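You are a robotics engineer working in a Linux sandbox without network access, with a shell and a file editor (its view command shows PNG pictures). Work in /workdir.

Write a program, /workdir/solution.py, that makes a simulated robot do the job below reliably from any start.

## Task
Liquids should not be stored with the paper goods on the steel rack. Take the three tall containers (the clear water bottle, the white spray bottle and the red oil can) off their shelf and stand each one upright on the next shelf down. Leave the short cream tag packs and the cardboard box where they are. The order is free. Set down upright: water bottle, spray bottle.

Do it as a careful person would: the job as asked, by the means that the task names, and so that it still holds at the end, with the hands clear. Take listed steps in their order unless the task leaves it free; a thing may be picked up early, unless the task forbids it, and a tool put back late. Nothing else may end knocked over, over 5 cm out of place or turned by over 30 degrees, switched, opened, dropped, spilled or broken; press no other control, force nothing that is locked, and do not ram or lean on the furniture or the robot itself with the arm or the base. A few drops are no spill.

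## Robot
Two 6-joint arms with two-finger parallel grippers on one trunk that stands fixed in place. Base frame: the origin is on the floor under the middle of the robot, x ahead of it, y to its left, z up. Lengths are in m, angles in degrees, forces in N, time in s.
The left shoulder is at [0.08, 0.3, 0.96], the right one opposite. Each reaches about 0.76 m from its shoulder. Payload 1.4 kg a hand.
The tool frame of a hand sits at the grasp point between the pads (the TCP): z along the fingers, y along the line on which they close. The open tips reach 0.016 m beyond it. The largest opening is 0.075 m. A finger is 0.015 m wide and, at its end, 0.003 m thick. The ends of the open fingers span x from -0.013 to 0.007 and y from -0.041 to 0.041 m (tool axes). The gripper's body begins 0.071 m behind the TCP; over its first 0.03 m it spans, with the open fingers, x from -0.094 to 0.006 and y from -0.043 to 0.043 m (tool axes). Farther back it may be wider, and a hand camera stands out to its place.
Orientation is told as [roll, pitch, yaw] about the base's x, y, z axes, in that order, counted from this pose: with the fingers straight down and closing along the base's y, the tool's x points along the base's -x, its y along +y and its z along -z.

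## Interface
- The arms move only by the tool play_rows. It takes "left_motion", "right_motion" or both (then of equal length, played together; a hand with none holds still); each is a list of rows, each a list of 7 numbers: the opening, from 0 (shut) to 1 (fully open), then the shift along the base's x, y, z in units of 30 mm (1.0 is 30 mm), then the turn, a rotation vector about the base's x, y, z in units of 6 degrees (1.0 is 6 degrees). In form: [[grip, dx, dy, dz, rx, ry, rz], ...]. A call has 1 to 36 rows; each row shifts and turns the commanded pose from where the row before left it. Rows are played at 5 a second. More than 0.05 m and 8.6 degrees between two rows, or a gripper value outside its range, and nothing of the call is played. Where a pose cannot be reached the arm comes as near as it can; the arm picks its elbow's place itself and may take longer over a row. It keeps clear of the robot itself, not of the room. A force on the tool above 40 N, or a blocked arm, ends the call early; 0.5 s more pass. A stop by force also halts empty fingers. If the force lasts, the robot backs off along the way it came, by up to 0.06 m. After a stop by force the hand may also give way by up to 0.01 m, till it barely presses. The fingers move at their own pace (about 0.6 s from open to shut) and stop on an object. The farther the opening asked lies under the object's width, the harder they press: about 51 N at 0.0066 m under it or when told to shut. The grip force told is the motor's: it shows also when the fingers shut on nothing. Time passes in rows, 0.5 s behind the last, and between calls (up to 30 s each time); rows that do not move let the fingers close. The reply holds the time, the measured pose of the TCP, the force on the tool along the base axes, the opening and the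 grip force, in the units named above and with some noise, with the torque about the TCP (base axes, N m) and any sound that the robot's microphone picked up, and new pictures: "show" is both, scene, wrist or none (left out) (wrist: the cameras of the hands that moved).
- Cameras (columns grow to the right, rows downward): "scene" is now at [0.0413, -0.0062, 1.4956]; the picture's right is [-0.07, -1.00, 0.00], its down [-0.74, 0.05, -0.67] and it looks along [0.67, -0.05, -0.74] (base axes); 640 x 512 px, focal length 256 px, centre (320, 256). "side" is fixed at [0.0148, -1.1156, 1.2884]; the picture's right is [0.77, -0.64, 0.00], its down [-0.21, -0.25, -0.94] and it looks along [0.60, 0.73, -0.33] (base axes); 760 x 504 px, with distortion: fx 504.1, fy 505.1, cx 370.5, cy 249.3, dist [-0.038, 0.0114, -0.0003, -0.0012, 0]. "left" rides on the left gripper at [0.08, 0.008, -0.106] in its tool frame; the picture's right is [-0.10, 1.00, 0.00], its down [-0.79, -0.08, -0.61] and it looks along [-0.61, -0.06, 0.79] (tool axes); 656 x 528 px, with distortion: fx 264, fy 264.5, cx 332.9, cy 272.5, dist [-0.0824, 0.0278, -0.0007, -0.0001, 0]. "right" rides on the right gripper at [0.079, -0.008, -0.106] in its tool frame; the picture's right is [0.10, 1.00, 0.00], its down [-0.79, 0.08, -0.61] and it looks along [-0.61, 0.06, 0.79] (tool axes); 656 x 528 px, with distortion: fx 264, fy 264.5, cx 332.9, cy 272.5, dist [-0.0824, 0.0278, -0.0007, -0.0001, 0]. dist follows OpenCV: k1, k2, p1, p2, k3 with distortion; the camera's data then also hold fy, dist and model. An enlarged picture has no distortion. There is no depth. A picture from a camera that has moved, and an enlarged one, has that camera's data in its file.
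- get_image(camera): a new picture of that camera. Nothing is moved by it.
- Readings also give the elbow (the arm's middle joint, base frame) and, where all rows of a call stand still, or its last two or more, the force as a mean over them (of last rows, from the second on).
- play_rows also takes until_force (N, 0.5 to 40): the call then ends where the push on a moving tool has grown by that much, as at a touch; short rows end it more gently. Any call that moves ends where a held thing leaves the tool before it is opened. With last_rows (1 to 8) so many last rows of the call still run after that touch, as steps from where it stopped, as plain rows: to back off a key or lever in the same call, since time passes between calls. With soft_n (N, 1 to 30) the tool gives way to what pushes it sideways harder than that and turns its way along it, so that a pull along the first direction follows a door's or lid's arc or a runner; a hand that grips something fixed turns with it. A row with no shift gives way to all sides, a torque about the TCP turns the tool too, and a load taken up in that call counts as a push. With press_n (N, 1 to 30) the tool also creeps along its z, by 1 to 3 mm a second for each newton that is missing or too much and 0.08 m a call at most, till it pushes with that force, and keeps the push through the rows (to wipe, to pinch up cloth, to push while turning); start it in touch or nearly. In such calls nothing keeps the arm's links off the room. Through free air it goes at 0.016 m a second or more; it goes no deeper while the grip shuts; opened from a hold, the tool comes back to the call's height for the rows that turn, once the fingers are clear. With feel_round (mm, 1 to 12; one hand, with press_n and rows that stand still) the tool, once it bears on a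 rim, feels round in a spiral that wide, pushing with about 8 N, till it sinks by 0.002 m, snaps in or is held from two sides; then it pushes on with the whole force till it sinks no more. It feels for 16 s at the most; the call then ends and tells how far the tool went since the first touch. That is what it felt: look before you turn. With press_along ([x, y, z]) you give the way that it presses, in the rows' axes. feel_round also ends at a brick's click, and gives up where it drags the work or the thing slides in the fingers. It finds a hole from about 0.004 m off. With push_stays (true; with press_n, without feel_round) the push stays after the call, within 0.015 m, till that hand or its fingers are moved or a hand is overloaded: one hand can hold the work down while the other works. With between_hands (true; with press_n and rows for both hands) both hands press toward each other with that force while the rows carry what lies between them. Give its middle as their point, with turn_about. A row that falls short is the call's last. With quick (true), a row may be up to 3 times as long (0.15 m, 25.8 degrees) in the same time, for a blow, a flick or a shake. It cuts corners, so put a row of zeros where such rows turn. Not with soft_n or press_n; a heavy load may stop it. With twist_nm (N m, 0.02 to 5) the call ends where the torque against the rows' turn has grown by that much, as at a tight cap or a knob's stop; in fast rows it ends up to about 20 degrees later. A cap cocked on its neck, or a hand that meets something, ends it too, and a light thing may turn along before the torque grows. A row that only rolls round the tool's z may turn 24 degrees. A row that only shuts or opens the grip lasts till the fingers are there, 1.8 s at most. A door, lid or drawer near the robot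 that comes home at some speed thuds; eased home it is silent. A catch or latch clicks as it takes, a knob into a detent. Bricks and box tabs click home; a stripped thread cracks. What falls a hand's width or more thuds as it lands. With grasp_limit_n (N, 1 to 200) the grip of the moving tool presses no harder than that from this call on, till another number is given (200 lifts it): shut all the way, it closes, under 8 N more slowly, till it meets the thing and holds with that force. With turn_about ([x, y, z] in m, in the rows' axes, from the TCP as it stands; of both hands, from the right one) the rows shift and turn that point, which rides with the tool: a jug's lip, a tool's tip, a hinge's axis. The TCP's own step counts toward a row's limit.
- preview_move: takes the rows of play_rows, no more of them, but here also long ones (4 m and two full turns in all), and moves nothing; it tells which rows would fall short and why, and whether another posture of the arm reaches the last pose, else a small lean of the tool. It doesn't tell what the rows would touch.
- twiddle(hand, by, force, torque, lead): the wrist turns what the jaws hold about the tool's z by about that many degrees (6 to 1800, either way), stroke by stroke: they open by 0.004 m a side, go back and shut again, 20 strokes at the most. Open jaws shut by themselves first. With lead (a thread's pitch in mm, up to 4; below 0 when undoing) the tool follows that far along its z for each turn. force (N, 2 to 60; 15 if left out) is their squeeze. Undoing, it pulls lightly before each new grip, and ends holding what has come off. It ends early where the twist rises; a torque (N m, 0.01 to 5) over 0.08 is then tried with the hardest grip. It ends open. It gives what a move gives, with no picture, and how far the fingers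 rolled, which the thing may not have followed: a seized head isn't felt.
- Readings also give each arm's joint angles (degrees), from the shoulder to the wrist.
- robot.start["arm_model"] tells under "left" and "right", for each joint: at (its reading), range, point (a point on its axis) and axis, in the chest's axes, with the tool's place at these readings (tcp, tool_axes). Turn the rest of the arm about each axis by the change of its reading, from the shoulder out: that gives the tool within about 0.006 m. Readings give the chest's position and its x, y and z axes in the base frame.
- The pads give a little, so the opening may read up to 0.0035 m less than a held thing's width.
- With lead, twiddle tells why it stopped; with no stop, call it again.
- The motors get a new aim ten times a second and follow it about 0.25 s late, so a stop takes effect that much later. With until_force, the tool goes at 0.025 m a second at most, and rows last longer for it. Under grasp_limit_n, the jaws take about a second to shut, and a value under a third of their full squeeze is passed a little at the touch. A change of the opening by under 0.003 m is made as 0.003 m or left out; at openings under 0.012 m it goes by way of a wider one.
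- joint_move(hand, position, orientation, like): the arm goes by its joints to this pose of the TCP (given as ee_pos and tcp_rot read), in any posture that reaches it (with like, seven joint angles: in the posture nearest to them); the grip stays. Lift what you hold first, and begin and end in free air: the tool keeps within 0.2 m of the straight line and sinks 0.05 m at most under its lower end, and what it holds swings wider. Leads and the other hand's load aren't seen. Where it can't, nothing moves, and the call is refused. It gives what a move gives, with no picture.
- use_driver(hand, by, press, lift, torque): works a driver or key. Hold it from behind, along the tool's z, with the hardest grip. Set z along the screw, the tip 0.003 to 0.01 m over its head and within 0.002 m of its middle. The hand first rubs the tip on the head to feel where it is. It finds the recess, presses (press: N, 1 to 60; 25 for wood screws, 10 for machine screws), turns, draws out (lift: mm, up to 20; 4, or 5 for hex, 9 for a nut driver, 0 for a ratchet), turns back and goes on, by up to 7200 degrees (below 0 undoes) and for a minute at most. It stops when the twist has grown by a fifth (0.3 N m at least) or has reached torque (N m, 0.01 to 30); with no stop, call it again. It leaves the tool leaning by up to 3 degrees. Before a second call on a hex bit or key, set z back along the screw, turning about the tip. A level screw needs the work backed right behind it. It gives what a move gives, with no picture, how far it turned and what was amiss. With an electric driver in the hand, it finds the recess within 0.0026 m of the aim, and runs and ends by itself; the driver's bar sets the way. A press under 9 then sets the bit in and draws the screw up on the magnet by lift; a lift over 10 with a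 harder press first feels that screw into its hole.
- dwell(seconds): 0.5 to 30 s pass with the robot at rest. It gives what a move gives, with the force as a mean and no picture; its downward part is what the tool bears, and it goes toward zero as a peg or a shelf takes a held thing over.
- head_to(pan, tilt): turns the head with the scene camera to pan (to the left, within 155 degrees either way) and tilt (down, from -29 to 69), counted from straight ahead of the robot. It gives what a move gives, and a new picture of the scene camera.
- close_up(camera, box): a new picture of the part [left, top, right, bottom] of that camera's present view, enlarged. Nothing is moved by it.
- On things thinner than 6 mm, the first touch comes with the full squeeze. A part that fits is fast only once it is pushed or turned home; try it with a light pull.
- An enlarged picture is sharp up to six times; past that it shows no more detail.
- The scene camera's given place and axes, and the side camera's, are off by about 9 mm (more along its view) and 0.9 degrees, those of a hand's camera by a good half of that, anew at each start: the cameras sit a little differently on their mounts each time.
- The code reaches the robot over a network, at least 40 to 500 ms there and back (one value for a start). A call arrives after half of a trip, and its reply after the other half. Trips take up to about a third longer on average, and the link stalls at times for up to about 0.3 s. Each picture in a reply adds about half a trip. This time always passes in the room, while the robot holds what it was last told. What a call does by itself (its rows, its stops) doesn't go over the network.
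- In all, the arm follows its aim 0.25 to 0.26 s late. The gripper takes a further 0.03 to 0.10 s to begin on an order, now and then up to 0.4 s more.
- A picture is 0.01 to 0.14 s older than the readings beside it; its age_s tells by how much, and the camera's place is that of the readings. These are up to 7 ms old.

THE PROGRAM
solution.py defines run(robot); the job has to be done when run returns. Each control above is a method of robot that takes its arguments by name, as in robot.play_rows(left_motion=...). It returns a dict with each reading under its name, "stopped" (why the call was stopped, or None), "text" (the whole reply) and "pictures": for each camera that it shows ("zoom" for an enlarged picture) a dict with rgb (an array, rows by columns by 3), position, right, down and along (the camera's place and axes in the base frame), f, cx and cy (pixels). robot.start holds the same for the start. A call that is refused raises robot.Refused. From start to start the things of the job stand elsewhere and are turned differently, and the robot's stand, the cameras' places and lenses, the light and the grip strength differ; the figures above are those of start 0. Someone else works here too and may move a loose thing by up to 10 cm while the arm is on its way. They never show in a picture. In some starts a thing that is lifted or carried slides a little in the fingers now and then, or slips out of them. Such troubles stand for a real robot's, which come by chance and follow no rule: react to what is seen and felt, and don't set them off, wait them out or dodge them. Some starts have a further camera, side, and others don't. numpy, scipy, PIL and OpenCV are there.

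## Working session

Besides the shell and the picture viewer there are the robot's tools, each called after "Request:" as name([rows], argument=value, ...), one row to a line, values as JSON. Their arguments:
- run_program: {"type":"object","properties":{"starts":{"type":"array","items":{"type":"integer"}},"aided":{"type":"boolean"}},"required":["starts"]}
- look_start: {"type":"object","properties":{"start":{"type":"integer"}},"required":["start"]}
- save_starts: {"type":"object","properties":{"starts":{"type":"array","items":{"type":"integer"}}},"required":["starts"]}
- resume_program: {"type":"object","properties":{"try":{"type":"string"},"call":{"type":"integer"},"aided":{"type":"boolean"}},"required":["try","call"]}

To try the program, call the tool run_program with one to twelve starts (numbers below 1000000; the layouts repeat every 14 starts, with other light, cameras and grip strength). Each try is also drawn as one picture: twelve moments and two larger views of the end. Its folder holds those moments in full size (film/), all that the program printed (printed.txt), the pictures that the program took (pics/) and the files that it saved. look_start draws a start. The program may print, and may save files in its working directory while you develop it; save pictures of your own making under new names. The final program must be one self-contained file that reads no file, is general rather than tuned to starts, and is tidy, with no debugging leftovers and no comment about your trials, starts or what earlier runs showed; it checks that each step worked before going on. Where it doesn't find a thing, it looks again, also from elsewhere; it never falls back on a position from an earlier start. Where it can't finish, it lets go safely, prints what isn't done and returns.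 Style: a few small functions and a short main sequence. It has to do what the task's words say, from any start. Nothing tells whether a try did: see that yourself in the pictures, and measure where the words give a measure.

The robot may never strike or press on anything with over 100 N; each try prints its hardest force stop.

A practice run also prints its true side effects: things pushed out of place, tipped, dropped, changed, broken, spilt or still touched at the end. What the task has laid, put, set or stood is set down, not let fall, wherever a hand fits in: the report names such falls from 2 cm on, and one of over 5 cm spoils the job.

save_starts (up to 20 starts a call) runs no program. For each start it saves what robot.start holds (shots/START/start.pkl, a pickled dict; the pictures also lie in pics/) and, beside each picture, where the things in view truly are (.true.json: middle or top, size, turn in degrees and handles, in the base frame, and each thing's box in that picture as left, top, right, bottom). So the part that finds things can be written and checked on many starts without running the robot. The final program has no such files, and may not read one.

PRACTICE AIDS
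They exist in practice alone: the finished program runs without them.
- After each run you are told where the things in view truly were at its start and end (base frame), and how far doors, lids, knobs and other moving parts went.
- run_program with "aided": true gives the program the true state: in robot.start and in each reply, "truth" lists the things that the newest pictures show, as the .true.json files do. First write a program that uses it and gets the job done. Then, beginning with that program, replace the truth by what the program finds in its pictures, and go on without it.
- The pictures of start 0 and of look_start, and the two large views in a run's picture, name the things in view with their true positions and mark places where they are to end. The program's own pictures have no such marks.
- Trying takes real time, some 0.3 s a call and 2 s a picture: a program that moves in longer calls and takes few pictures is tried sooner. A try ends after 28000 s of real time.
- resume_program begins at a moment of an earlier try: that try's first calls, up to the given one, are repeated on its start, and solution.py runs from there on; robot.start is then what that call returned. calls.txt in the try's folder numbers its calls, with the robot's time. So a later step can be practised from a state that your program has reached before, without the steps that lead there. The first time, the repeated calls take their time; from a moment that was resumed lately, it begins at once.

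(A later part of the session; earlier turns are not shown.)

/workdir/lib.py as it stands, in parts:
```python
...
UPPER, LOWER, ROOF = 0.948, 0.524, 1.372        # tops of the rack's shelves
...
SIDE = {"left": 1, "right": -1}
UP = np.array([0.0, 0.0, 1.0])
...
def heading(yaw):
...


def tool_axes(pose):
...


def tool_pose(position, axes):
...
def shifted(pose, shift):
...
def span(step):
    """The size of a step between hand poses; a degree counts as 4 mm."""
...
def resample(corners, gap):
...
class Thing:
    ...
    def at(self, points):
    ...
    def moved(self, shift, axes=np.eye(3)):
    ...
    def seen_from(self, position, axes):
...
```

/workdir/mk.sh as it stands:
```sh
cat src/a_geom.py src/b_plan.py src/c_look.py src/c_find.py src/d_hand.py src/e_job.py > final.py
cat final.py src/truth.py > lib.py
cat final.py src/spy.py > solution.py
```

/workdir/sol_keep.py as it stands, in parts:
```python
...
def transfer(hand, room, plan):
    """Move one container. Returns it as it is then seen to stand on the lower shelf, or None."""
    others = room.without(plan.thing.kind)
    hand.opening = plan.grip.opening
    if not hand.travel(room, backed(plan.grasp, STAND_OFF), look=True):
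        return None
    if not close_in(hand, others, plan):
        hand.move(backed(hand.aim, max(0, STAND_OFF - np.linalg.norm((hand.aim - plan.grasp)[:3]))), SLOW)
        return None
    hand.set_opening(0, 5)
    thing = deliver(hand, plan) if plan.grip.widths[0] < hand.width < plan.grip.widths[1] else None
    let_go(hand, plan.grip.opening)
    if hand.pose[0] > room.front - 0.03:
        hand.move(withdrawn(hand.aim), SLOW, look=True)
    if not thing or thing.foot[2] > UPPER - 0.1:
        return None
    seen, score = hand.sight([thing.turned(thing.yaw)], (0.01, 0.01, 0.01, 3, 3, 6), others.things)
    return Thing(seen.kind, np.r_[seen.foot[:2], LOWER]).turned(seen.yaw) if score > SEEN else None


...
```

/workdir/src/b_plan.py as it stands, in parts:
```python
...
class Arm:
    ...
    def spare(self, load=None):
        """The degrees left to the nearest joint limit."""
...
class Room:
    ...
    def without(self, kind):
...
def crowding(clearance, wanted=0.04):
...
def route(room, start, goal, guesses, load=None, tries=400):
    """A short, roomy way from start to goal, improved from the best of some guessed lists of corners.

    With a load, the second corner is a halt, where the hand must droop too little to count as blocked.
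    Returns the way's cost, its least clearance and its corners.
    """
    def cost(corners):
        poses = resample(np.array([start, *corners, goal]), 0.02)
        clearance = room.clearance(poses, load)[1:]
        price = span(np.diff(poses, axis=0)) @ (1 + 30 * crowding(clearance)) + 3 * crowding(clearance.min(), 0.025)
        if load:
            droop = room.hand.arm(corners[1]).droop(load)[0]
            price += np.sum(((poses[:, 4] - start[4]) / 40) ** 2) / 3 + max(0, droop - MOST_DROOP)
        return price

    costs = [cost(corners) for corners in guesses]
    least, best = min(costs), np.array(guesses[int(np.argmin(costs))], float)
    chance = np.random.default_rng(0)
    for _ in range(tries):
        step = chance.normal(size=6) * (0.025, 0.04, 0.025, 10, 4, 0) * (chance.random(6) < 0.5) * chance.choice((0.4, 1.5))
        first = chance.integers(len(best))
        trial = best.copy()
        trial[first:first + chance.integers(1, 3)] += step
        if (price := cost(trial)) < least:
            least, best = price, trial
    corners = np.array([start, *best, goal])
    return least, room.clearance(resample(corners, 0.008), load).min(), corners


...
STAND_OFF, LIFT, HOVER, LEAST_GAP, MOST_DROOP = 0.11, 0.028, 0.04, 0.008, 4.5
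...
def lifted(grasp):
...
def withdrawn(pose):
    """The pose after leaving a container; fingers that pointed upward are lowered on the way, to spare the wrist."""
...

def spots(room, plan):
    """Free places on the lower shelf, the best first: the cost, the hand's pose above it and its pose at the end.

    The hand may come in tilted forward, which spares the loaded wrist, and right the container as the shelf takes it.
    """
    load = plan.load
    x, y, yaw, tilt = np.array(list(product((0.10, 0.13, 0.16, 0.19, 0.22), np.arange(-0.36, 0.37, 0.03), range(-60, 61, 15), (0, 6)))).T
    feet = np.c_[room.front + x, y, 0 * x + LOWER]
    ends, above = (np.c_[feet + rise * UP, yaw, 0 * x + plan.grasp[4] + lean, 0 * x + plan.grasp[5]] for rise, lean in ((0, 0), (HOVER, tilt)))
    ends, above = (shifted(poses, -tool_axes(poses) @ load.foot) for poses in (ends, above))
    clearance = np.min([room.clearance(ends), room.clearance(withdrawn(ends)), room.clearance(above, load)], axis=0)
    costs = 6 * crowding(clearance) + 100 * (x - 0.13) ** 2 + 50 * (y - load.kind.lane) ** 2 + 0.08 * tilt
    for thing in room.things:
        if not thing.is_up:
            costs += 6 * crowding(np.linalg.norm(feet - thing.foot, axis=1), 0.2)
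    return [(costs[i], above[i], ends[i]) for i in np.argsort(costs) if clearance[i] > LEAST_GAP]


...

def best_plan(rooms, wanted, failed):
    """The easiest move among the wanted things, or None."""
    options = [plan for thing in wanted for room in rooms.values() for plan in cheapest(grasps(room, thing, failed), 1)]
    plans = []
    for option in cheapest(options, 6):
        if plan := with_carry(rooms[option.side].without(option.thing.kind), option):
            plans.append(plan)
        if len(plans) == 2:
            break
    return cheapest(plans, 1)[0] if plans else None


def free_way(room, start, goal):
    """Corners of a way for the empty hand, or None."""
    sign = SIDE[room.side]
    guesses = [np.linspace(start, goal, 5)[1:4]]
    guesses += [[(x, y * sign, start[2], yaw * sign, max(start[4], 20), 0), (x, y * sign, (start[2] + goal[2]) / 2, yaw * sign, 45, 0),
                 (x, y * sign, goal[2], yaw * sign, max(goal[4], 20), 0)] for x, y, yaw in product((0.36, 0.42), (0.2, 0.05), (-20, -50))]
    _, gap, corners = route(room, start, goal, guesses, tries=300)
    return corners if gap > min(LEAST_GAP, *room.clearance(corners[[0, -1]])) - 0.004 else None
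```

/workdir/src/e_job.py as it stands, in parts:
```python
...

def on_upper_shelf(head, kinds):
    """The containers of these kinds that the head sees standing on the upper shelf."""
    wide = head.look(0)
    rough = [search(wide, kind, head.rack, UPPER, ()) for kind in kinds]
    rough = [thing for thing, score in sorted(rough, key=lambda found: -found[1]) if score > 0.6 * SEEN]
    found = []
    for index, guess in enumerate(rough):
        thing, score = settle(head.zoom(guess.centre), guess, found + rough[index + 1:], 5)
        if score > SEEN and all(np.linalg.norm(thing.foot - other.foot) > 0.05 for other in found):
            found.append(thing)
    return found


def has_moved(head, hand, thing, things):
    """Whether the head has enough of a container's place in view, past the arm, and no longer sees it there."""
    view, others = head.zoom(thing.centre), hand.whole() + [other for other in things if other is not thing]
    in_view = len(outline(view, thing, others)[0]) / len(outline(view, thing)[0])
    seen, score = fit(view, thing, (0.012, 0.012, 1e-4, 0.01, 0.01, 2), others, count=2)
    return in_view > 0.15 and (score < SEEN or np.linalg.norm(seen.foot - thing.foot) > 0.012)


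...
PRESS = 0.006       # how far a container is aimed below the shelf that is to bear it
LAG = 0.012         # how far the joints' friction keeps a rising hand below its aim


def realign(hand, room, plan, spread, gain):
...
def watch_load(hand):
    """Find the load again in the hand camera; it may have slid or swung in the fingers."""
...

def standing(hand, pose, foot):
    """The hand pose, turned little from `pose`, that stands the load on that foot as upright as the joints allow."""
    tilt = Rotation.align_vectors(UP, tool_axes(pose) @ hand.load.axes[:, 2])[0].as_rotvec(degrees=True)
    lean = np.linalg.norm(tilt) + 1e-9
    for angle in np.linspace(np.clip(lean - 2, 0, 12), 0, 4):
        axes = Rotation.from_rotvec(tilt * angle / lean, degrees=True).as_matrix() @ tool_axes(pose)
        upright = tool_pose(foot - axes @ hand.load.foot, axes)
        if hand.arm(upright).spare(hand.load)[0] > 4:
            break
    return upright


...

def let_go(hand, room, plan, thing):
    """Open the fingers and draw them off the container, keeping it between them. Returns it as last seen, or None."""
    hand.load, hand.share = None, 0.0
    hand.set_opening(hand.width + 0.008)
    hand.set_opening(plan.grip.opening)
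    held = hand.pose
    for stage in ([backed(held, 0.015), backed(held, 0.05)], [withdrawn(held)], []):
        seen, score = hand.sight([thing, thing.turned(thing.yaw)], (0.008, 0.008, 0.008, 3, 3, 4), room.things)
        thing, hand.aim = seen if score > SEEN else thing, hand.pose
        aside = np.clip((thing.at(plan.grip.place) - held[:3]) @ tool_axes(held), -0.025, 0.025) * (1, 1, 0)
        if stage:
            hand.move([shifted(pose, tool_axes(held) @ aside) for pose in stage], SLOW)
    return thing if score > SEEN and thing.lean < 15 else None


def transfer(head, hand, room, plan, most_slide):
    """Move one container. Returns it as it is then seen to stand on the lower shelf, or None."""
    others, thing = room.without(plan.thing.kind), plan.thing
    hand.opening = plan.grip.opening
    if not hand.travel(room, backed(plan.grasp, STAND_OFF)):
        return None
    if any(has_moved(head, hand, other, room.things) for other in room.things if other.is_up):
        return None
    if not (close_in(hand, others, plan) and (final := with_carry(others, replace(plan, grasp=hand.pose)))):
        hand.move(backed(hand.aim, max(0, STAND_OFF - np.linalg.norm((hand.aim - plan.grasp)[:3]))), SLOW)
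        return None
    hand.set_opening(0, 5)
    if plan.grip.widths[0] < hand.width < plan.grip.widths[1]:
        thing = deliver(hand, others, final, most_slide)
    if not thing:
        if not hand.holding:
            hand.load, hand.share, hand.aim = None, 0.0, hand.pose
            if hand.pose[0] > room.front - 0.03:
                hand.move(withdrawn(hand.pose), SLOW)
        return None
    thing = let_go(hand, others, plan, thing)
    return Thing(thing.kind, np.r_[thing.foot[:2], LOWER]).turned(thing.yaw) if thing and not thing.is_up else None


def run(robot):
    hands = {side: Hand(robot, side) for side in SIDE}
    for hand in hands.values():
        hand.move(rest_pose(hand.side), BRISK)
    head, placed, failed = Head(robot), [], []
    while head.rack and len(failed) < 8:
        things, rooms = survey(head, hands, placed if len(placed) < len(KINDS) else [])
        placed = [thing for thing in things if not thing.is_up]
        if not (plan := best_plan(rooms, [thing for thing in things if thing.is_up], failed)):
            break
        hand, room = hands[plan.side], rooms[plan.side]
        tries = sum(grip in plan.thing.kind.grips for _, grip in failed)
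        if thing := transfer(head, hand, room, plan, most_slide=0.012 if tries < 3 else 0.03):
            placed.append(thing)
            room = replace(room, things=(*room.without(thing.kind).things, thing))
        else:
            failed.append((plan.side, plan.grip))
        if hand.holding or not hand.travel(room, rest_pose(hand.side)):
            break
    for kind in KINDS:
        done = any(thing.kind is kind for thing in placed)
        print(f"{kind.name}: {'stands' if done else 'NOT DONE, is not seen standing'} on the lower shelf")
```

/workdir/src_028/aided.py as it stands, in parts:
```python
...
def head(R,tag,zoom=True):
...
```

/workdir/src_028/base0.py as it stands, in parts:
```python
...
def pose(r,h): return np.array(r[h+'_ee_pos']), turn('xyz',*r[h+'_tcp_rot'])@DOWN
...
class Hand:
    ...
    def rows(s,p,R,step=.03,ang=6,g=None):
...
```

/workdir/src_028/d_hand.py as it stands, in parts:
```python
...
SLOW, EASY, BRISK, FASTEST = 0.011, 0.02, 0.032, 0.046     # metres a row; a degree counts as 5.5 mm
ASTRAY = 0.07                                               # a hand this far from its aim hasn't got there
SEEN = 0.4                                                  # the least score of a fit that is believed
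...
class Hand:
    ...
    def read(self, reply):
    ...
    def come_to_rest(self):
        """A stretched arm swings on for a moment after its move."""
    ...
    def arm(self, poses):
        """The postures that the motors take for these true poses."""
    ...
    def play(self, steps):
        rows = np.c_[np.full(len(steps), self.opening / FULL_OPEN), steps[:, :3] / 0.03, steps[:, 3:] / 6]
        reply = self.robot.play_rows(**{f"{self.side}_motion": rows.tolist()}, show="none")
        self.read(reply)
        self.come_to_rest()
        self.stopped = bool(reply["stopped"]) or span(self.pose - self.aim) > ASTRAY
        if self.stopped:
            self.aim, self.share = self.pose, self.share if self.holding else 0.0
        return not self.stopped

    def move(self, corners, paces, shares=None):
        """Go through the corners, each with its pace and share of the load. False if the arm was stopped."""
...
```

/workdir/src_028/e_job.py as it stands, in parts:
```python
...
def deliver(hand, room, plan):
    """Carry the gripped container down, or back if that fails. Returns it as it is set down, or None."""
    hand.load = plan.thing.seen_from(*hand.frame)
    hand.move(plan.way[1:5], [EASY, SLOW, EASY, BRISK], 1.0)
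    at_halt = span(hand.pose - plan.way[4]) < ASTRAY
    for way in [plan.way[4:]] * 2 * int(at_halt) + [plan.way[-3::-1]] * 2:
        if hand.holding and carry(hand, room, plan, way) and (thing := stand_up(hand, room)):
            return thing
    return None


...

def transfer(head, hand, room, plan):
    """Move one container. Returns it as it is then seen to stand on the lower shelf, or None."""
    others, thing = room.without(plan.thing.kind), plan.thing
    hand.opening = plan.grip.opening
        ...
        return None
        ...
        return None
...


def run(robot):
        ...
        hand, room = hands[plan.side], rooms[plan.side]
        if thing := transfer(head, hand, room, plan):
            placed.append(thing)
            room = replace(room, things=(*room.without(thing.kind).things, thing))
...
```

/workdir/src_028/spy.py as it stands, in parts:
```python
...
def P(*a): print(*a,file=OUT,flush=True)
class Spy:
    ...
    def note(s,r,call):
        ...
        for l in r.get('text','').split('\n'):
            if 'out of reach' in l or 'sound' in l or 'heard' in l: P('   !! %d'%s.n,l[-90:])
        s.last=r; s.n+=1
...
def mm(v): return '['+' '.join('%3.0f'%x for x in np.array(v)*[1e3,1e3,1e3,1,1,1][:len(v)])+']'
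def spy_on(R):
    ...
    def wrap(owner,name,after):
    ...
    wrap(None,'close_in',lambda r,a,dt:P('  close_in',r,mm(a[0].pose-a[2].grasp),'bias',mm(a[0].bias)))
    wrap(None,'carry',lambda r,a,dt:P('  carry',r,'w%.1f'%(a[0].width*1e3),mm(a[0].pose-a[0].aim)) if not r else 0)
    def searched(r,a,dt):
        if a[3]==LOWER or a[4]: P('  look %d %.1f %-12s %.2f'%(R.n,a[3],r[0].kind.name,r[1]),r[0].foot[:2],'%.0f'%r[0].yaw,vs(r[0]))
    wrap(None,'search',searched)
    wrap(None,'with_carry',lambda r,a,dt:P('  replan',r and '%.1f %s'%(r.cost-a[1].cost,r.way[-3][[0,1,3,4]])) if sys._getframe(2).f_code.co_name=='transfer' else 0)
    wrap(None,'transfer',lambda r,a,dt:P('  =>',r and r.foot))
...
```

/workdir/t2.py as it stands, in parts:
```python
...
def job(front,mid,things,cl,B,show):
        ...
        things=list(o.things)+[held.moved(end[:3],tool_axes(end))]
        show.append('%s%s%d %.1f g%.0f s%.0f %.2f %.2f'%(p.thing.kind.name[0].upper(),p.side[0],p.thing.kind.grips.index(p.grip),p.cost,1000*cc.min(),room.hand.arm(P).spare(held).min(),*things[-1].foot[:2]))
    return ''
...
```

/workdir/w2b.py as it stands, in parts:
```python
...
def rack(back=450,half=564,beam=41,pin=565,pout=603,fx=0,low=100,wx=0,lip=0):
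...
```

```bash
cd /workdir && rm -rf src_040 && cp -r src src_040 && grep -c "TRAVEL failed" runs/02[5-9]*/dev.txt runs/03*/dev.txt runs/04*/dev.txt | grep -v ":0"; python3 - <<'E'
import re
def sub(path,old,new):
    s=open(path).read(); assert s.count(old)==1,(path,old,s.count(old)); open(path,'w').write(s.replace(old,new))
B='src/b_plan.py'
sub(B,'''    Returns the way's cost, its least clearance and its corners.
''','''    Returns the way's cost, its corners and whether it is clear; it may be tight only near an end that is tight.
''')
sub(B,'''    return least, room.clearance(resample(corners, 0.008), load).min(), corners
''','''    clearance = room.clearance(resample(corners, 0.008), load)
    growth = 0.001 * np.arange(len(clearance)) - 0.004
    needed = np.minimum(clearance[0] + growth, clearance[-1] + growth[::-1]).clip(max=LEAST_GAP)
    return least, corners, np.all(clearance > needed)
''')
s=open(B).read()
a=s.index('def spots(');b=s.index('def best_plan(')
s=s[:a]+'''def spots(room, plan, goal):
    """Free places on a shelf near the goal, the best first: the cost, the hand's pose above it and its pose at the end.

    The hand may come in tilted forward, which spares the loaded wrist, and right the container as the shelf takes it.
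    """
    load = plan.load
    x, y, yaw, tilt = np.array(list(product(np.arange(-0.03, 0.1, 0.03), np.arange(-0.36, 0.37, 0.03), range(-60, 61, 15), (0, 6)))).T
    feet = np.c_[goal[0] + x, y, 0 * x + goal[2]]
    ends, above = (np.c_[feet + rise * UP, yaw, 0 * x + plan.grasp[4] + lean, 0 * x + plan.grasp[5]] for rise, lean in ((0, 0), (HOVER, tilt)))
    ends, above = (shifted(poses, -tool_axes(poses) @ load.foot) for poses in (ends, above))
    clearance = np.min([room.clearance(ends), room.clearance(withdrawn(ends)), room.clearance(above, load)], axis=0)
    costs = 6 * crowding(clearance) + (feet - goal) ** 2 @ (100, 50, 0) + 0.08 * tilt
    for thing in room.things:
        costs += 6 * crowding(np.linalg.norm(feet - thing.foot, axis=1), 0.2)
    return [(costs[i], above[i], ends[i]) for i in np.argsort(costs) if clearance[i] > LEAST_GAP]


def with_carry(room, plan, goal=None):
    """The plan with a way to a place near the goal (by default, on the lower shelf), or None.

    The way's first and last legs take up and give up the weight.
    """
    start, sign = lifted(plan.grasp), SIDE[room.side]
    goal = np.array([room.front + 0.13, plan.thing.kind.lane, LOWER]) if goal is None else goal

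    def way(spot_cost, above, end, tries):
        guesses = [[shifted(start, 0.01 * UP - 0.06 * heading(start[3])),
                    (room.front - 0.1, sign * high_y, start[2] + 0.02, -sign * 80, *start[4:]),
                    (room.front - 0.1, sign * low_y, above[2] + 0.04, -sign * yaw, above[4] + tilt, above[5]),
                    shifted(above, 0.01 * UP - 0.06 * heading(above[3]))]
                   for high_y, low_y, yaw, tilt in product((0.1, -0.04), (0.1, -0.04, -0.2), (45, 70), (0, 10))]
        cost, corners, clear = route(room, start, above, guesses, plan.load, tries)
        corners = np.vstack([plan.grasp, plan.grasp, corners, shifted(above, -HOVER * UP), end])
        return replace(plan, cost=plan.cost + spot_cost + cost, way=corners), clear

    for spot in sorted(spots(room, plan, goal)[:45:4], key=lambda spot: way(*spot, 0)[0].cost)[:2]:
        found, clear = way(*spot, 600)
        if clear:
            return found
    return None


'''+s[b:]
open(B,'w').write(s)
sub(B,'''    _, gap, corners = route(room, start, goal, guesses, tries=300)
    return corners if gap > min(LEAST_GAP, *room.clearance(corners[[0, -1]])) - 0.004 else None''','''    _, corners, clear = route(room, start, goal, guesses, tries=300)
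    return corners if clear else None''')

D='src/d_hand.py'
sub(D,'''        reply = self.robot.play_rows(**{f"{self.side}_motion": rows.tolist()}, show="none")
        self.read(reply)
        self.come_to_rest()
        self.stopped = bool(reply["stopped"]) or span(self.pose - self.aim) > ASTRAY
''','''        try:
            reply = self.robot.play_rows(**{f"{self.side}_motion": rows.tolist()}, show="none")
            self.read(reply)
            cut_short = bool(reply["stopped"]) or "out of reach" in reply["text"]
        except self.robot.Refused:
            cut_short = True
        self.come_to_rest()
        self.stopped = cut_short or span(self.pose - self.aim) > ASTRAY
''')
sub(D,'''        if score > SEEN and all(np.linalg.norm(thing.foot - other.foot) > 0.05 for other in found):
''','''        apart = all(np.linalg.norm(thing.foot - other.foot) > 0.05 for other in found)
        if score > 1.2 * SEEN and thing.foot[0] > head.rack.foot[0] and apart:
''')
sub(D,'(score < SEEN or np.linalg.norm(seen.foot - thing.foot) > 0.012)','(score < 0.85 * SEEN or np.linalg.norm(seen.foot - thing.foot) > 0.012)')

E='src/e_job.py'
s=open(E).read()
a=s.index('def standing(');b=s.index('def let_go(')
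s=s[:a]+'''def standing(hand, room, pose, foot):
    """The hand pose, turned little from `pose`, that stands the load on that foot as upright as there is room for."""
    tilt = Rotation.align_vectors(UP, tool_axes(pose) @ hand.load.axes[:, 2])[0].as_rotvec(degrees=True)
    lean = np.linalg.norm(tilt) + 1e-9
    for angle in np.linspace(np.clip(lean - 2, 0, 12), 0, 4):
        axes = Rotation.from_rotvec(tilt * angle / lean, degrees=True).as_matrix() @ tool_axes(pose)
        upright = tool_pose(foot - axes @ hand.load.foot, axes)
        if hand.arm(upright).spare(hand.load)[0] > 4 and room.clearance(upright[None])[0] > LEAST_GAP:
            break
    return upright


def on_shelf(thing, behind, tolerance):
    """Whether a held thing's foot is that near to a shelf's top, and behind that x."""
    return thing.foot[0] > behind and min(abs(thing.foot[2] - level) for level in (UPPER, LOWER)) < tolerance


def lift_out(hand, room, plan):
    """Take the load to the way's halt. False unless it then hangs there free and as it was gripped."""
    gripped, way = hand.load, shifted(plan.way[1:5], LAG * UP)
    hand.move(way, [EASY, SLOW, EASY, BRISK], 1.0)
    sunk = on_shelf(watch_load(hand), room.front - 0.03, 0.012) and hand.stopped
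    slide = np.linalg.norm(hand.load.at(-gripped.foot @ gripped.axes))
    return hand.holding and not sunk and slide < MOST_SLIDE and span(hand.pose - way[-1]) < ASTRAY


def carry(hand, room, plan):
    """Take the load from the halt to the way's end, allowing for how it now lies, and lower it there."""
    way = plan.way[5:].copy()
    change = standing(hand, room, way[-1], way[-1, :3] + tool_axes(way[-1]) @ plan.load.foot) - way[-1]
    way[:, 2] += change[2]
    way[1:, 3:] += change[3:]
    way[-2:, 2] -= PRESS
    hand.move(way, [BRISK, BRISK, EASY, SLOW, EASY], [1, 1, 1, 1, 0])


def stand_up(hand, room):
    """If the load is over a shelf, lower and right it until the shelf bears it, and take the push off it."""
    for tries_left in (3, 2, 1, 0):
        thing = watch_load(hand)
        if hand.stopped and on_shelf(thing, room.front - 0.03, 0.012):
            hand.share = 0.0
        if not (hand.holding and on_shelf(thing, room.front + 0.04, 0.05)):
            break
        borne = hand.share == 0 and hand.pose[2] > hand.aim[2] - 0.003 and on_shelf(thing, room.front, 0.028)
        if borne and thing.lean < (0.4 if tries_left else 0.8) * thing.kind.tipping:
            hand.move(np.r_[hand.pose[:3], hand.aim[3:]], SLOW)
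            return True
        if tries_left:
            hand.move(standing(hand, room, hand.pose, thing.foot - PRESS * UP), SLOW, 0.0)
    return False


def deliver(hand, room, plan):
    """Set the gripped container down on the lower shelf, or else back on the upper one. False if neither works.

    The way is planned anew whenever the container has slid in the fingers or the arm has been stopped.
    """
    hand.load = plan.thing.seen_from(*hand.frame)
    back = np.array([room.front + 0.09, plan.thing.foot[1], UPPER])
    for first, second in [(None, back)] * 2 + [(back, None)] * 3:
        if lift_out(hand, room, plan):
            carry(hand, room, plan)
        if stand_up(hand, room):
            return True
        if not hand.holding:
            break
        grasp = standing(hand, room, hand.pose, hand.load.moved(*hand.frame).foot)
        held = replace(plan, thing=hand.load.moved(grasp[:3], tool_axes(grasp)), grasp=grasp)
        if not (plan := with_carry(room, held, first) or with_carry(room, held, second)):
            break
    return False


'''+s[b:]
open(E,'w').write(s)
sub(E,'''LAG = 0.012         # how far the joints' friction keeps a rising hand below its aim
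''','''LAG = 0.012         # how far the joints' friction keeps a rising hand below its aim
MOST_SLIDE = 0.012  # how far a container may slide in the fingers and still go its planned way
''')
sub(E,'''def let_go(hand, room, plan, thing):
    """Open the fingers and draw them off the container, keeping it between them. Returns it as last seen, or None."""
    hand.load, hand.share = None, 0.0
''','''def let_go(hand, room, plan):
    """Open the fingers and draw them off the container, keeping it between them. Returns it as last seen, or None."""
    thing = hand.load.moved(*hand.frame)
    hand.load, hand.share = None, 0.0
''')
sub(E,'''def transfer(head, hand, room, plan, most_slide):''','''def transfer(head, hand, room, plan):''')
sub(E,'''    others, thing = room.without(plan.thing.kind), plan.thing
''','''    others = room.without(plan.thing.kind)
''')
sub(E,'''    if plan.grip.widths[0] < hand.width < plan.grip.widths[1]:
        thing = deliver(hand, others, final, most_slide)
    if not thing:
        if not hand.holding:
''','''    hand.load = plan.thing.seen_from(*hand.frame)
    if plan.grip.widths[0] < hand.width < plan.grip.widths[1] and not deliver(hand, others, final):
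        if not hand.holding:
''')
sub(E,'''    hand.load = plan.thing.seen_from(*hand.frame)
    back = ''','''    back = ''')
sub(E,'thing = let_go(hand, others, plan, thing)','thing = let_go(hand, others, plan)')
sub(E,'''        tries = sum(grip in plan.thing.kind.grips for _, grip in failed)
        if thing := transfer(head, hand, room, plan, most_slide=0.012 if tries < 3 else 0.03):
''','''        if thing := transfer(head, hand, room, plan):
''')
S='src/spy.py'
sub(S,'''    wrap(None,'carry',lambda r,a,dt:P('  carry',r,'w%.1f'%(a[0].width*1e3),mm(a[0].pose-a[0].aim)) if not r else 0)
''','''    wrap(None,'lift_out',lambda r,a,dt:P('  lift_out',r,'w%.1f'%(a[0].width*1e3),'foot',a[0].load.moved(*a[0].frame).foot) if not r else 0)
    wrap(None,'stand_up',lambda r,a,dt:P('  stand_up',r,'w%.1f'%(a[0].width*1e3),mm(a[0].pose-a[0].aim)) if not r else 0)
''')
sub(S,'''r.way[-3][[0,1,3,4]])) if sys._getframe(2).f_code.co_name=='transfer' else 0)''','''r.way[-3][:5])) if sys._getframe(2).f_code.co_name in('transfer','deliver') else 0)''')
sub(S,'''if 'out of reach' in l or''','''if 'out of reach' in l or 'leant' in l or''')
E
sh mk.sh; sed -n '/^def transfer/,$p' src/e_job.py
```

```text
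runs/026_start123/dev.txt:1
def transfer(head, hand, room, plan, most_slide):
    """Move one container. Returns it as it is then seen to stand on the lower shelf, or None."""
    others, thing = room.without(plan.thing.kind), plan.thing
    hand.opening = plan.grip.opening
    if not hand.travel(room, backed(plan.grasp, STAND_OFF)):
        return None
    if any(has_moved(head, hand, other, room.things) for other in room.things if other.is_up):
        return None
    if not (close_in(hand, others, plan) and (final := with_carry(others, replace(plan, grasp=hand.pose)))):
        hand.move(backed(hand.aim, max(0, STAND_OFF - np.linalg.norm((hand.aim - plan.grasp)[:3]))), SLOW)
        return None
    hand.set_opening(0, 5)
    if plan.grip.widths[0] < hand.width < plan.grip.widths[1]:
        thing = deliver(hand, others, final, most_slide)
    if not thing:
        if not hand.holding:
            hand.load, hand.share, hand.aim = None, 0.0, hand.pose
            if hand.pose[0] > room.front - 0.03:
                hand.move(withdrawn(hand.pose), SLOW)
        return None
    thing = let_go(hand, others, plan, thing)
    return Thing(thing.kind, np.r_[thing.foot[:2], LOWER]).turned(thing.yaw) if thing and not thing.is_up else None


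def run(robot):
    hands = {side: Hand(robot, side) for side in SIDE}
    for hand in hands.values():
        hand.move(rest_pose(hand.side), BRISK)
    head, placed, failed = Head(robot), [], []
    while head.rack and len(failed) < 8:
        things, rooms = survey(head, hands, placed if len(placed) < len(KINDS) else [])
        placed = [thing for thing in things if not thing.is_up]
        if not (plan := best_plan(rooms, [thing for thing in things if thing.is_up], failed)):
            break
        hand, room = hands[plan.side], rooms[plan.side]
        tries = sum(grip in plan.thing.kind.grips for _, grip in failed)
        if thing := transfer(head, hand, room, plan, most_slide=0.012 if tries < 3 else 0.03):
            placed.append(thing)
            room = replace(room, things=(*room.without(thing.kind).things, thing))
        else:
            failed.append((plan.side, plan.grip))
        if hand.holding or not hand.travel(room, rest_pose(hand.side)):
            break
    for kind in KINDS:
        done = any(thing.kind is kind for thing in placed)
        print(f"{kind.name}: {'stands' if done else 'NOT DONE, is not seen standing'} on the lower shelf")Traceback (most recent call last):
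  File "<stdin>", line 78, in <module>
  File "<stdin>", line 3, in sub
AssertionError: ('src/d_hand.py', '        if score > SEEN and all(np.linalg.norm(thing.foot - other.foot) > 0.05 for other in found):\n', 0)
```

```bash
cd /workdir && grep -n "^def \|^class " src/d_hand.py src/e_job.py && python3 - <<'E'
def sub(path,old,new):
    s=open(path).read(); assert s.count(old)==1,(path,old,s.count(old)); open(path,'w').write(s.replace(old,new))
E='src/e_job.py'
D=E if 'def on_upper_shelf' in open(E).read() else 'src/d_hand.py'
sub(D,'''        if score > SEEN and all(np.linalg.norm(thing.foot - other.foot) > 0.05 for other in found):
''','''        apart = all(np.linalg.norm(thing.foot - other.foot) > 0.05 for other in found)
        if score > 1.2 * SEEN and thing.foot[0] > head.rack.foot[0] and apart:
''')
sub(D,'(score < SEEN or np.linalg.norm(seen.foot - thing.foot) > 0.012)','(score < 0.85 * SEEN or np.linalg.norm(seen.foot - thing.foot) > 0.012)')
s=open(E).read()
a=s.index('def standing(');b=s.index('def let_go(')
s=s[:a]+'''def standing(hand, room, pose, foot):
    """The hand pose, turned little from `pose`, that stands the load on that foot as upright as there is room for."""
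    tilt = Rotation.align_vectors(UP, tool_axes(pose) @ hand.load.axes[:, 2])[0].as_rotvec(degrees=True)
    lean = np.linalg.norm(tilt) + 1e-9
    for angle in np.linspace(np.clip(lean - 2, 0, 12), 0, 4):
        axes = Rotation.from_rotvec(tilt * angle / lean, degrees=True).as_matrix() @ tool_axes(pose)
        upright = tool_pose(foot - axes @ hand.load.foot, axes)
        if hand.arm(upright).spare(hand.load)[0] > 4 and room.clearance(upright[None])[0] > LEAST_GAP:
            break
    return upright


def on_shelf(thing, behind, tolerance):
    """Whether a held thing's foot is that near to a shelf's top, and behind that x."""
    return thing.foot[0] > behind and min(abs(thing.foot[2] - level) for level in (UPPER, LOWER)) < tolerance


def lift_out(hand, room, plan):
    """Take the load to the way's halt. False unless it then hangs there free and as it was gripped."""
    gripped, way = hand.load, shifted(plan.way[1:5], LAG * UP)
    hand.move(way, [EASY, SLOW, EASY, BRISK], 1.0)
    sunk = on_shelf(watch_load(hand), room.front - 0.03, 0.012) and hand.stopped
    slide = np.linalg.norm(hand.load.at(-gripped.foot @ gripped.axes))
    return hand.holding and not sunk and slide < MOST_SLIDE and span(hand.pose - way[-1]) < ASTRAY


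def carry(hand, room, plan):
    """Take the load from the halt to the way's end, allowing for how it now lies, and lower it there."""
    way = plan.way[5:].copy()
    change = standing(hand, room, way[-1], way[-1, :3] + tool_axes(way[-1]) @ plan.load.foot) - way[-1]
    way[:, 2] += change[2]
    way[1:, 3:] += change[3:]
    way[-2:, 2] -= PRESS
    hand.move(way, [BRISK, BRISK, EASY, SLOW, EASY], [1, 1, 1, 1, 0])


def stand_up(hand, room):
    """If the load is over a shelf, lower and right it until the shelf bears it, and take the push off it."""
    for tries_left in (3, 2, 1, 0):
        thing = watch_load(hand)
        if hand.stopped and on_shelf(thing, room.front - 0.03, 0.012):
            hand.share = 0.0
        if not (hand.holding and on_shelf(thing, room.front + 0.04, 0.05)):
            break
        borne = hand.share == 0 and hand.pose[2] > hand.aim[2] - 0.003 and on_shelf(thing, room.front, 0.028)
        if borne and thing.lean < (0.4 if tries_left else 0.8) * thing.kind.tipping:
            hand.move(np.r_[hand.pose[:3], hand.aim[3:]], SLOW)
            return True
        if tries_left:
            hand.move(standing(hand, room, hand.pose, thing.foot - PRESS * UP), SLOW, 0.0)
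    return False


def deliver(hand, room, plan):
    """Set the gripped container down on the lower shelf, or else back on the upper one. False if neither works.

    The way is planned anew whenever the container has slid in the fingers or the arm has been stopped.
    """
    back = np.array([room.front + 0.09, plan.thing.foot[1], UPPER])
    for first, second in [(None, back)] * 2 + [(back, None)] * 3:
        if lift_out(hand, room, plan):
            carry(hand, room, plan)
        if stand_up(hand, room):
            return True
        if not hand.holding:
            break
        grasp = standing(hand, room, hand.pose, hand.load.moved(*hand.frame).foot)
        held = replace(plan, thing=hand.load.moved(grasp[:3], tool_axes(grasp)), grasp=grasp)
        if not (plan := with_carry(room, held, first) or with_carry(room, held, second)):
            break
    return False


'''+s[b:]
open(E,'w').write(s)
sub(E,'''LAG = 0.012         # how far the joints' friction keeps a rising hand below its aim
''','''LAG = 0.012         # how far the joints' friction keeps a rising hand below its aim
MOST_SLIDE = 0.012  # how far a container may slide in the fingers and still go its planned way
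''')
sub(E,'''def let_go(hand, room, plan, thing):
    """Open the fingers and draw them off the container, keeping it between them. Returns it as last seen, or None."""
    hand.load, hand.share = None, 0.0
''','''def let_go(hand, room, plan):
    """Open the fingers and draw them off the container, keeping it between them. Returns it as last seen, or None."""
    thing = hand.load.moved(*hand.frame)
    hand.load, hand.share = None, 0.0
''')
sub(E,'''def transfer(head, hand, room, plan, most_slide):''','''def transfer(head, hand, room, plan):''')
sub(E,'''    others, thing = room.without(plan.thing.kind), plan.thing
''','''    others = room.without(plan.thing.kind)
''')
sub(E,'''    if plan.grip.widths[0] < hand.width < plan.grip.widths[1]:
        thing = deliver(hand, others, final, most_slide)
    if not thing:
        if not hand.holding:
''','''    hand.load = plan.thing.seen_from(*hand.frame)
    if plan.grip.widths[0] < hand.width < plan.grip.widths[1] and not deliver(hand, others, final):
        if not hand.holding:
''')
sub(E,'thing = let_go(hand, others, plan, thing)','thing = let_go(hand, others, plan)')
sub(E,'''        tries = sum(grip in plan.thing.kind.grips for _, grip in failed)
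        if thing := transfer(head, hand, room, plan, most_slide=0.012 if tries < 3 else 0.03):
''','''        if thing := transfer(head, hand, room, plan):
''')
S='src/spy.py'
sub(S,'''    wrap(None,'carry',lambda r,a,dt:P('  carry',r,'w%.1f'%(a[0].width*1e3),mm(a[0].pose-a[0].aim)) if not r else 0)
''','''    wrap(None,'lift_out',lambda r,a,dt:P('  lift_out',r,'w%.1f'%(a[0].width*1e3),'foot',a[0].load.moved(*a[0].frame).foot) if not r else 0)
    wrap(None,'stand_up',lambda r,a,dt:P('  stand_up',r,'w%.1f'%(a[0].width*1e3),mm(a[0].pose-a[0].aim)) if not r else 0)
''')
sub(S,'''r.way[-3][[0,1,3,4]])) if sys._getframe(2).f_code.co_name=='transfer' else 0)''','''r.way[-3][:5])) if sys._getframe(2).f_code.co_name in('transfer','deliver') else 0)''')
sub(S,'''if 'out of reach' in l or''','''if 'out of reach' in l or 'leant' in l or''')
E
sh mk.sh; cat replay.py | head -40; grep -B12 -A3 "TRAVEL failed" runs/026_start123/dev.txt | cut -c1-160
```

```text
src/d_hand.py:10:class Head:
src/d_hand.py:35:class Hand:
src/e_job.py:5:def on_upper_shelf(head, kinds):
src/e_job.py:18:def has_moved(head, hand, thing, things):
src/e_job.py:26:def look_over(hand, room, rack, level, kinds):
src/e_job.py:38:def survey(head, hands, placed):
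src/e_job.py:61:def realign(hand, room, plan, spread, gain):
src/e_job.py:73:def close_in(hand, room, plan):
src/e_job.py:90:def watch_load(hand):
src/e_job.py:102:def standing(hand, pose, foot):
src/e_job.py:114:def rests(thing, behind, tolerance=0.012):
src/e_job.py:119:def carry(hand, room, plan, way):
src/e_job.py:135:def stand_up(hand, room):
src/e_job.py:149:def deliver(hand, room, plan, most_slide):
src/e_job.py:163:def let_go(hand, room, plan, thing):
src/e_job.py:178:def transfer(head, hand, room, plan, most_slide):
src/e_job.py:202:def run(robot):
# replay.py RUN:START CALL SIDE NAME CUT,CUT,.. -> writes solution.py that plays that call in pieces
import pickle,sys,glob
run,call,side,name,cuts=sys.argv[1:6]
L=pickle.load(open(glob.glob('runs/%s_start%s'%tuple(run.split(':')))[0]+'/log.pkl','rb'))
rows=[[round(x,4) for x in r] for r in L[int(call)]['args'][side+'_motion']]
print(len(rows))
open('solution.py','w').write(open('final.py').read()+f'''
def run(robot):
    np.set_printoptions(precision=3,suppress=True,linewidth=200)
    rows={rows}; cuts=[0,{cuts},len(rows)]
    for a,b in zip(cuts,cuts[1:]):
        r=robot.play_rows({side}_motion=rows[a:b],show="wrist")
        p=tool_pose(np.array(r["{side}_ee_pos"]),turn("xyz",r["{side}_tcp_rot"])*(-1,1,-1))
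        t=[t for t in r["truth"] if t["name"].startswith("{name}")]
        print(b,p[:3],p[3:].round(0),"w%.1f"%(1e3*r["{side}_width"]),np.round(r["{side}_wrist_force"]),t and (((t[0]["centre"]-p[:3])@turn("z",p[3])*1e3).round(),t[0]["centre"],t[0]["tilt"],t[0]["foot_top_z"][0]),(r["stopped"] or "")[:70])
''')
   65 realign  sc 0.81 d [ -3  -2   1   1  -0   2] lean 1 err [ -0   0   1  -0   0   0] w74.8 T [-17   2   1] y1 t0
  close_in True [  1   2   2  -0   0   0] bias [ 30   1 -16  -2   3  -0]
  replan 4.2 [ 0.689 -0.264 30.     2.293]
   !! 66 MOVED oil can [0.513, -0.256, 1.041] [0.517, -0.25, 1.041] 71.0 71.0 tilt 2
   67 carry    sc 0.85 d [  0  17  -8  -3  -0   2] lean 3 err [  3  -1   4   0  -1   0] w6.5 T [-19   7   7] y-2 t6
   68 stand_up sc 0.85 d [ -3  -1   1   1  -1   1] lean 3 err [-15   0 -41   1   5   3] w6.5 T [-68  12 -51] y0 t9
   !! 69  row 5 (row 5: joint 2 at its end (1 is at the shoulder); short by 0.01 m and 1.0 degrees)
   69 stand_up sc 0.84 d [  1   0   1   1   2  -1] lean 4 err [  0   0   0   0   0   0] w6.7 T [ -9   4  13] y-1 t6
   72 let_go   sc 0.80 d [ 10 -15  -8   5   3  -5] lean 4 err [-18   4 -48   1   6   3] w74.5 T [-17   9   2] y-1 t0
   73 let_go   sc 0.17 d [-18  22   8  -4  -4   3] lean 3 err [  3   4  14   0  -1  -1] w74.5 T [-26  15   9] y2 t0
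   74 let_go   sc 0.83 d [ -5   8  11  -0  -1  -2] lean 3 err [ -6   2 -18   1   2   2] w74.5 T [-22  14  13] y-3 t0
  => [ 0.669 -0.208  0.524]
  !! TRAVEL failed
```

```bash
cd /workdir && export OMP_NUM_THREADS=1 && sed -i "s/show.append('%s%s%d %.1f g%.0f s%.0f %.2f %.2f'%(p.thing.kind.name\[0\].upper(),p.side\[0\],p.thing.kind.grips.index(p.grip),/show.append('%s%s%d o%.0f %.1f g%.0f s%.0f %.2f %.2f'%(p.thing.kind.name[0].upper(),p.side[0],p.thing.kind.grips.index(p.grip),wrapped(p.grasp[3]-p.thing.yaw-180)*(p.thing.kind is SPRAY),/; s/%-22s/%-32s/" t2.py && (python3 t2.py 0 0 1 2 3 4 5 6 > o1.txt & python3 t2.py 0 7 8 9 10 11 12 13 > o2.txt; wait); cat o1.txt o2.txt
```

```text
 0 pitch  0  0 Wl0 o0 1.1 g28 s9 0.62 0.30      | Or1 o-0 1.6 g28 s11 0.66 -0.12   | Sr1 o-180 2.6 g28 s9 0.59 0.03    17s
 1 pitch  0  0 Wl0 o0 0.9 g28 s10 0.62 0.30     | Ol1 o-0 2.2 g28 s10 0.66 -0.12   | Sl1 o172 8.4 g14 s7 0.71 0.09     13s
 2 pitch  0  0 Wl0 o-0 1.1 g28 s21 0.62 0.30    | Sr0 o-35 2.1 g28 s9 0.59 0.03    | Or0 o0 1.1 g28 s10 0.59 -0.18     15s
 3 pitch  0 -0 Wl0 o0 0.9 g28 s20 0.62 0.30     | Ol1 o-0 1.6 g28 s10 0.62 -0.12   | Sr0 o-46 5.4 g28 s9 0.62 0.09     17s
 4 pitch -0  0 Wl0 o0 0.9 g28 s9 0.62 0.30      | Sr0 o87 2.6 g28 s10 0.59 0.03    | Or1 o-0 1.6 g28 s10 0.69 -0.15    16s
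 5 pitch -0 -0 Or0 o0 1.0 g28 s17 0.59 -0.18    | Sr0 o12 2.0 g28 s9 0.59 0.06     | Wl0 o0 1.0 g28 s12 0.62 0.30      18s
 6 pitch  0  0 Sr0 o29 2.5 g28 s9 0.59 0.03     | Wl0 o0 1.1 g28 s22 0.59 0.33     | Or1 o-0 1.8 g28 s10 0.66 -0.12    19s
 7 pitch -0  0 Wl0 o-0 0.8 g28 s9 0.62 0.30     | Ol1 o-0 2.1 g28 s10 0.66 -0.18   | Sr0 o41 2.6 g28 s9 0.62 0.03      17s
 8 pitch -0  0 Wl0 o-0 0.9 g28 s9 0.62 0.30     | Or1 o-0 1.5 g28 s10 0.69 -0.21   | Sr0 o-70 3.7 g28 s9 0.62 0.09     16s
 9 pitch -0  0 Wl0 o-0 0.9 g28 s18 0.62 0.30    | Or0 o0 1.1 g28 s14 0.59 -0.18    | Sr1 o-180 2.5 g28 s9 0.59 0.12    17s
10 pitch -0  0 Wl0 o0 1.2 g28 s9 0.62 0.30      | Or0 o0 1.1 g28 s12 0.62 -0.15    | Sl1 o-180 4.2 g23 s9 0.59 0.03    16s
11 pitch -0  0 Or1 o0 1.3 g28 s9 0.66 -0.21     | Sr1 o-180 3.0 g28 s9 0.59 0.00   | Wl1 o-0 5.3 g25 s8 0.59 0.30      16s
12 pitch -0 -0 Wl0 o0 1.0 g28 s15 0.62 0.30     | Or0 o0 1.1 g28 s13 0.59 -0.18    | Sr1 o-180 2.4 g28 s9 0.59 0.12    18s
13 pitch  0 -0 Sl0 o64 2.8 g28 s10 0.59 -0.03   | Wl0 o0 1.0 g28 s12 0.62 0.30     | Or0 o-0 2.4 g28 s17 0.62 -0.21    16s
```

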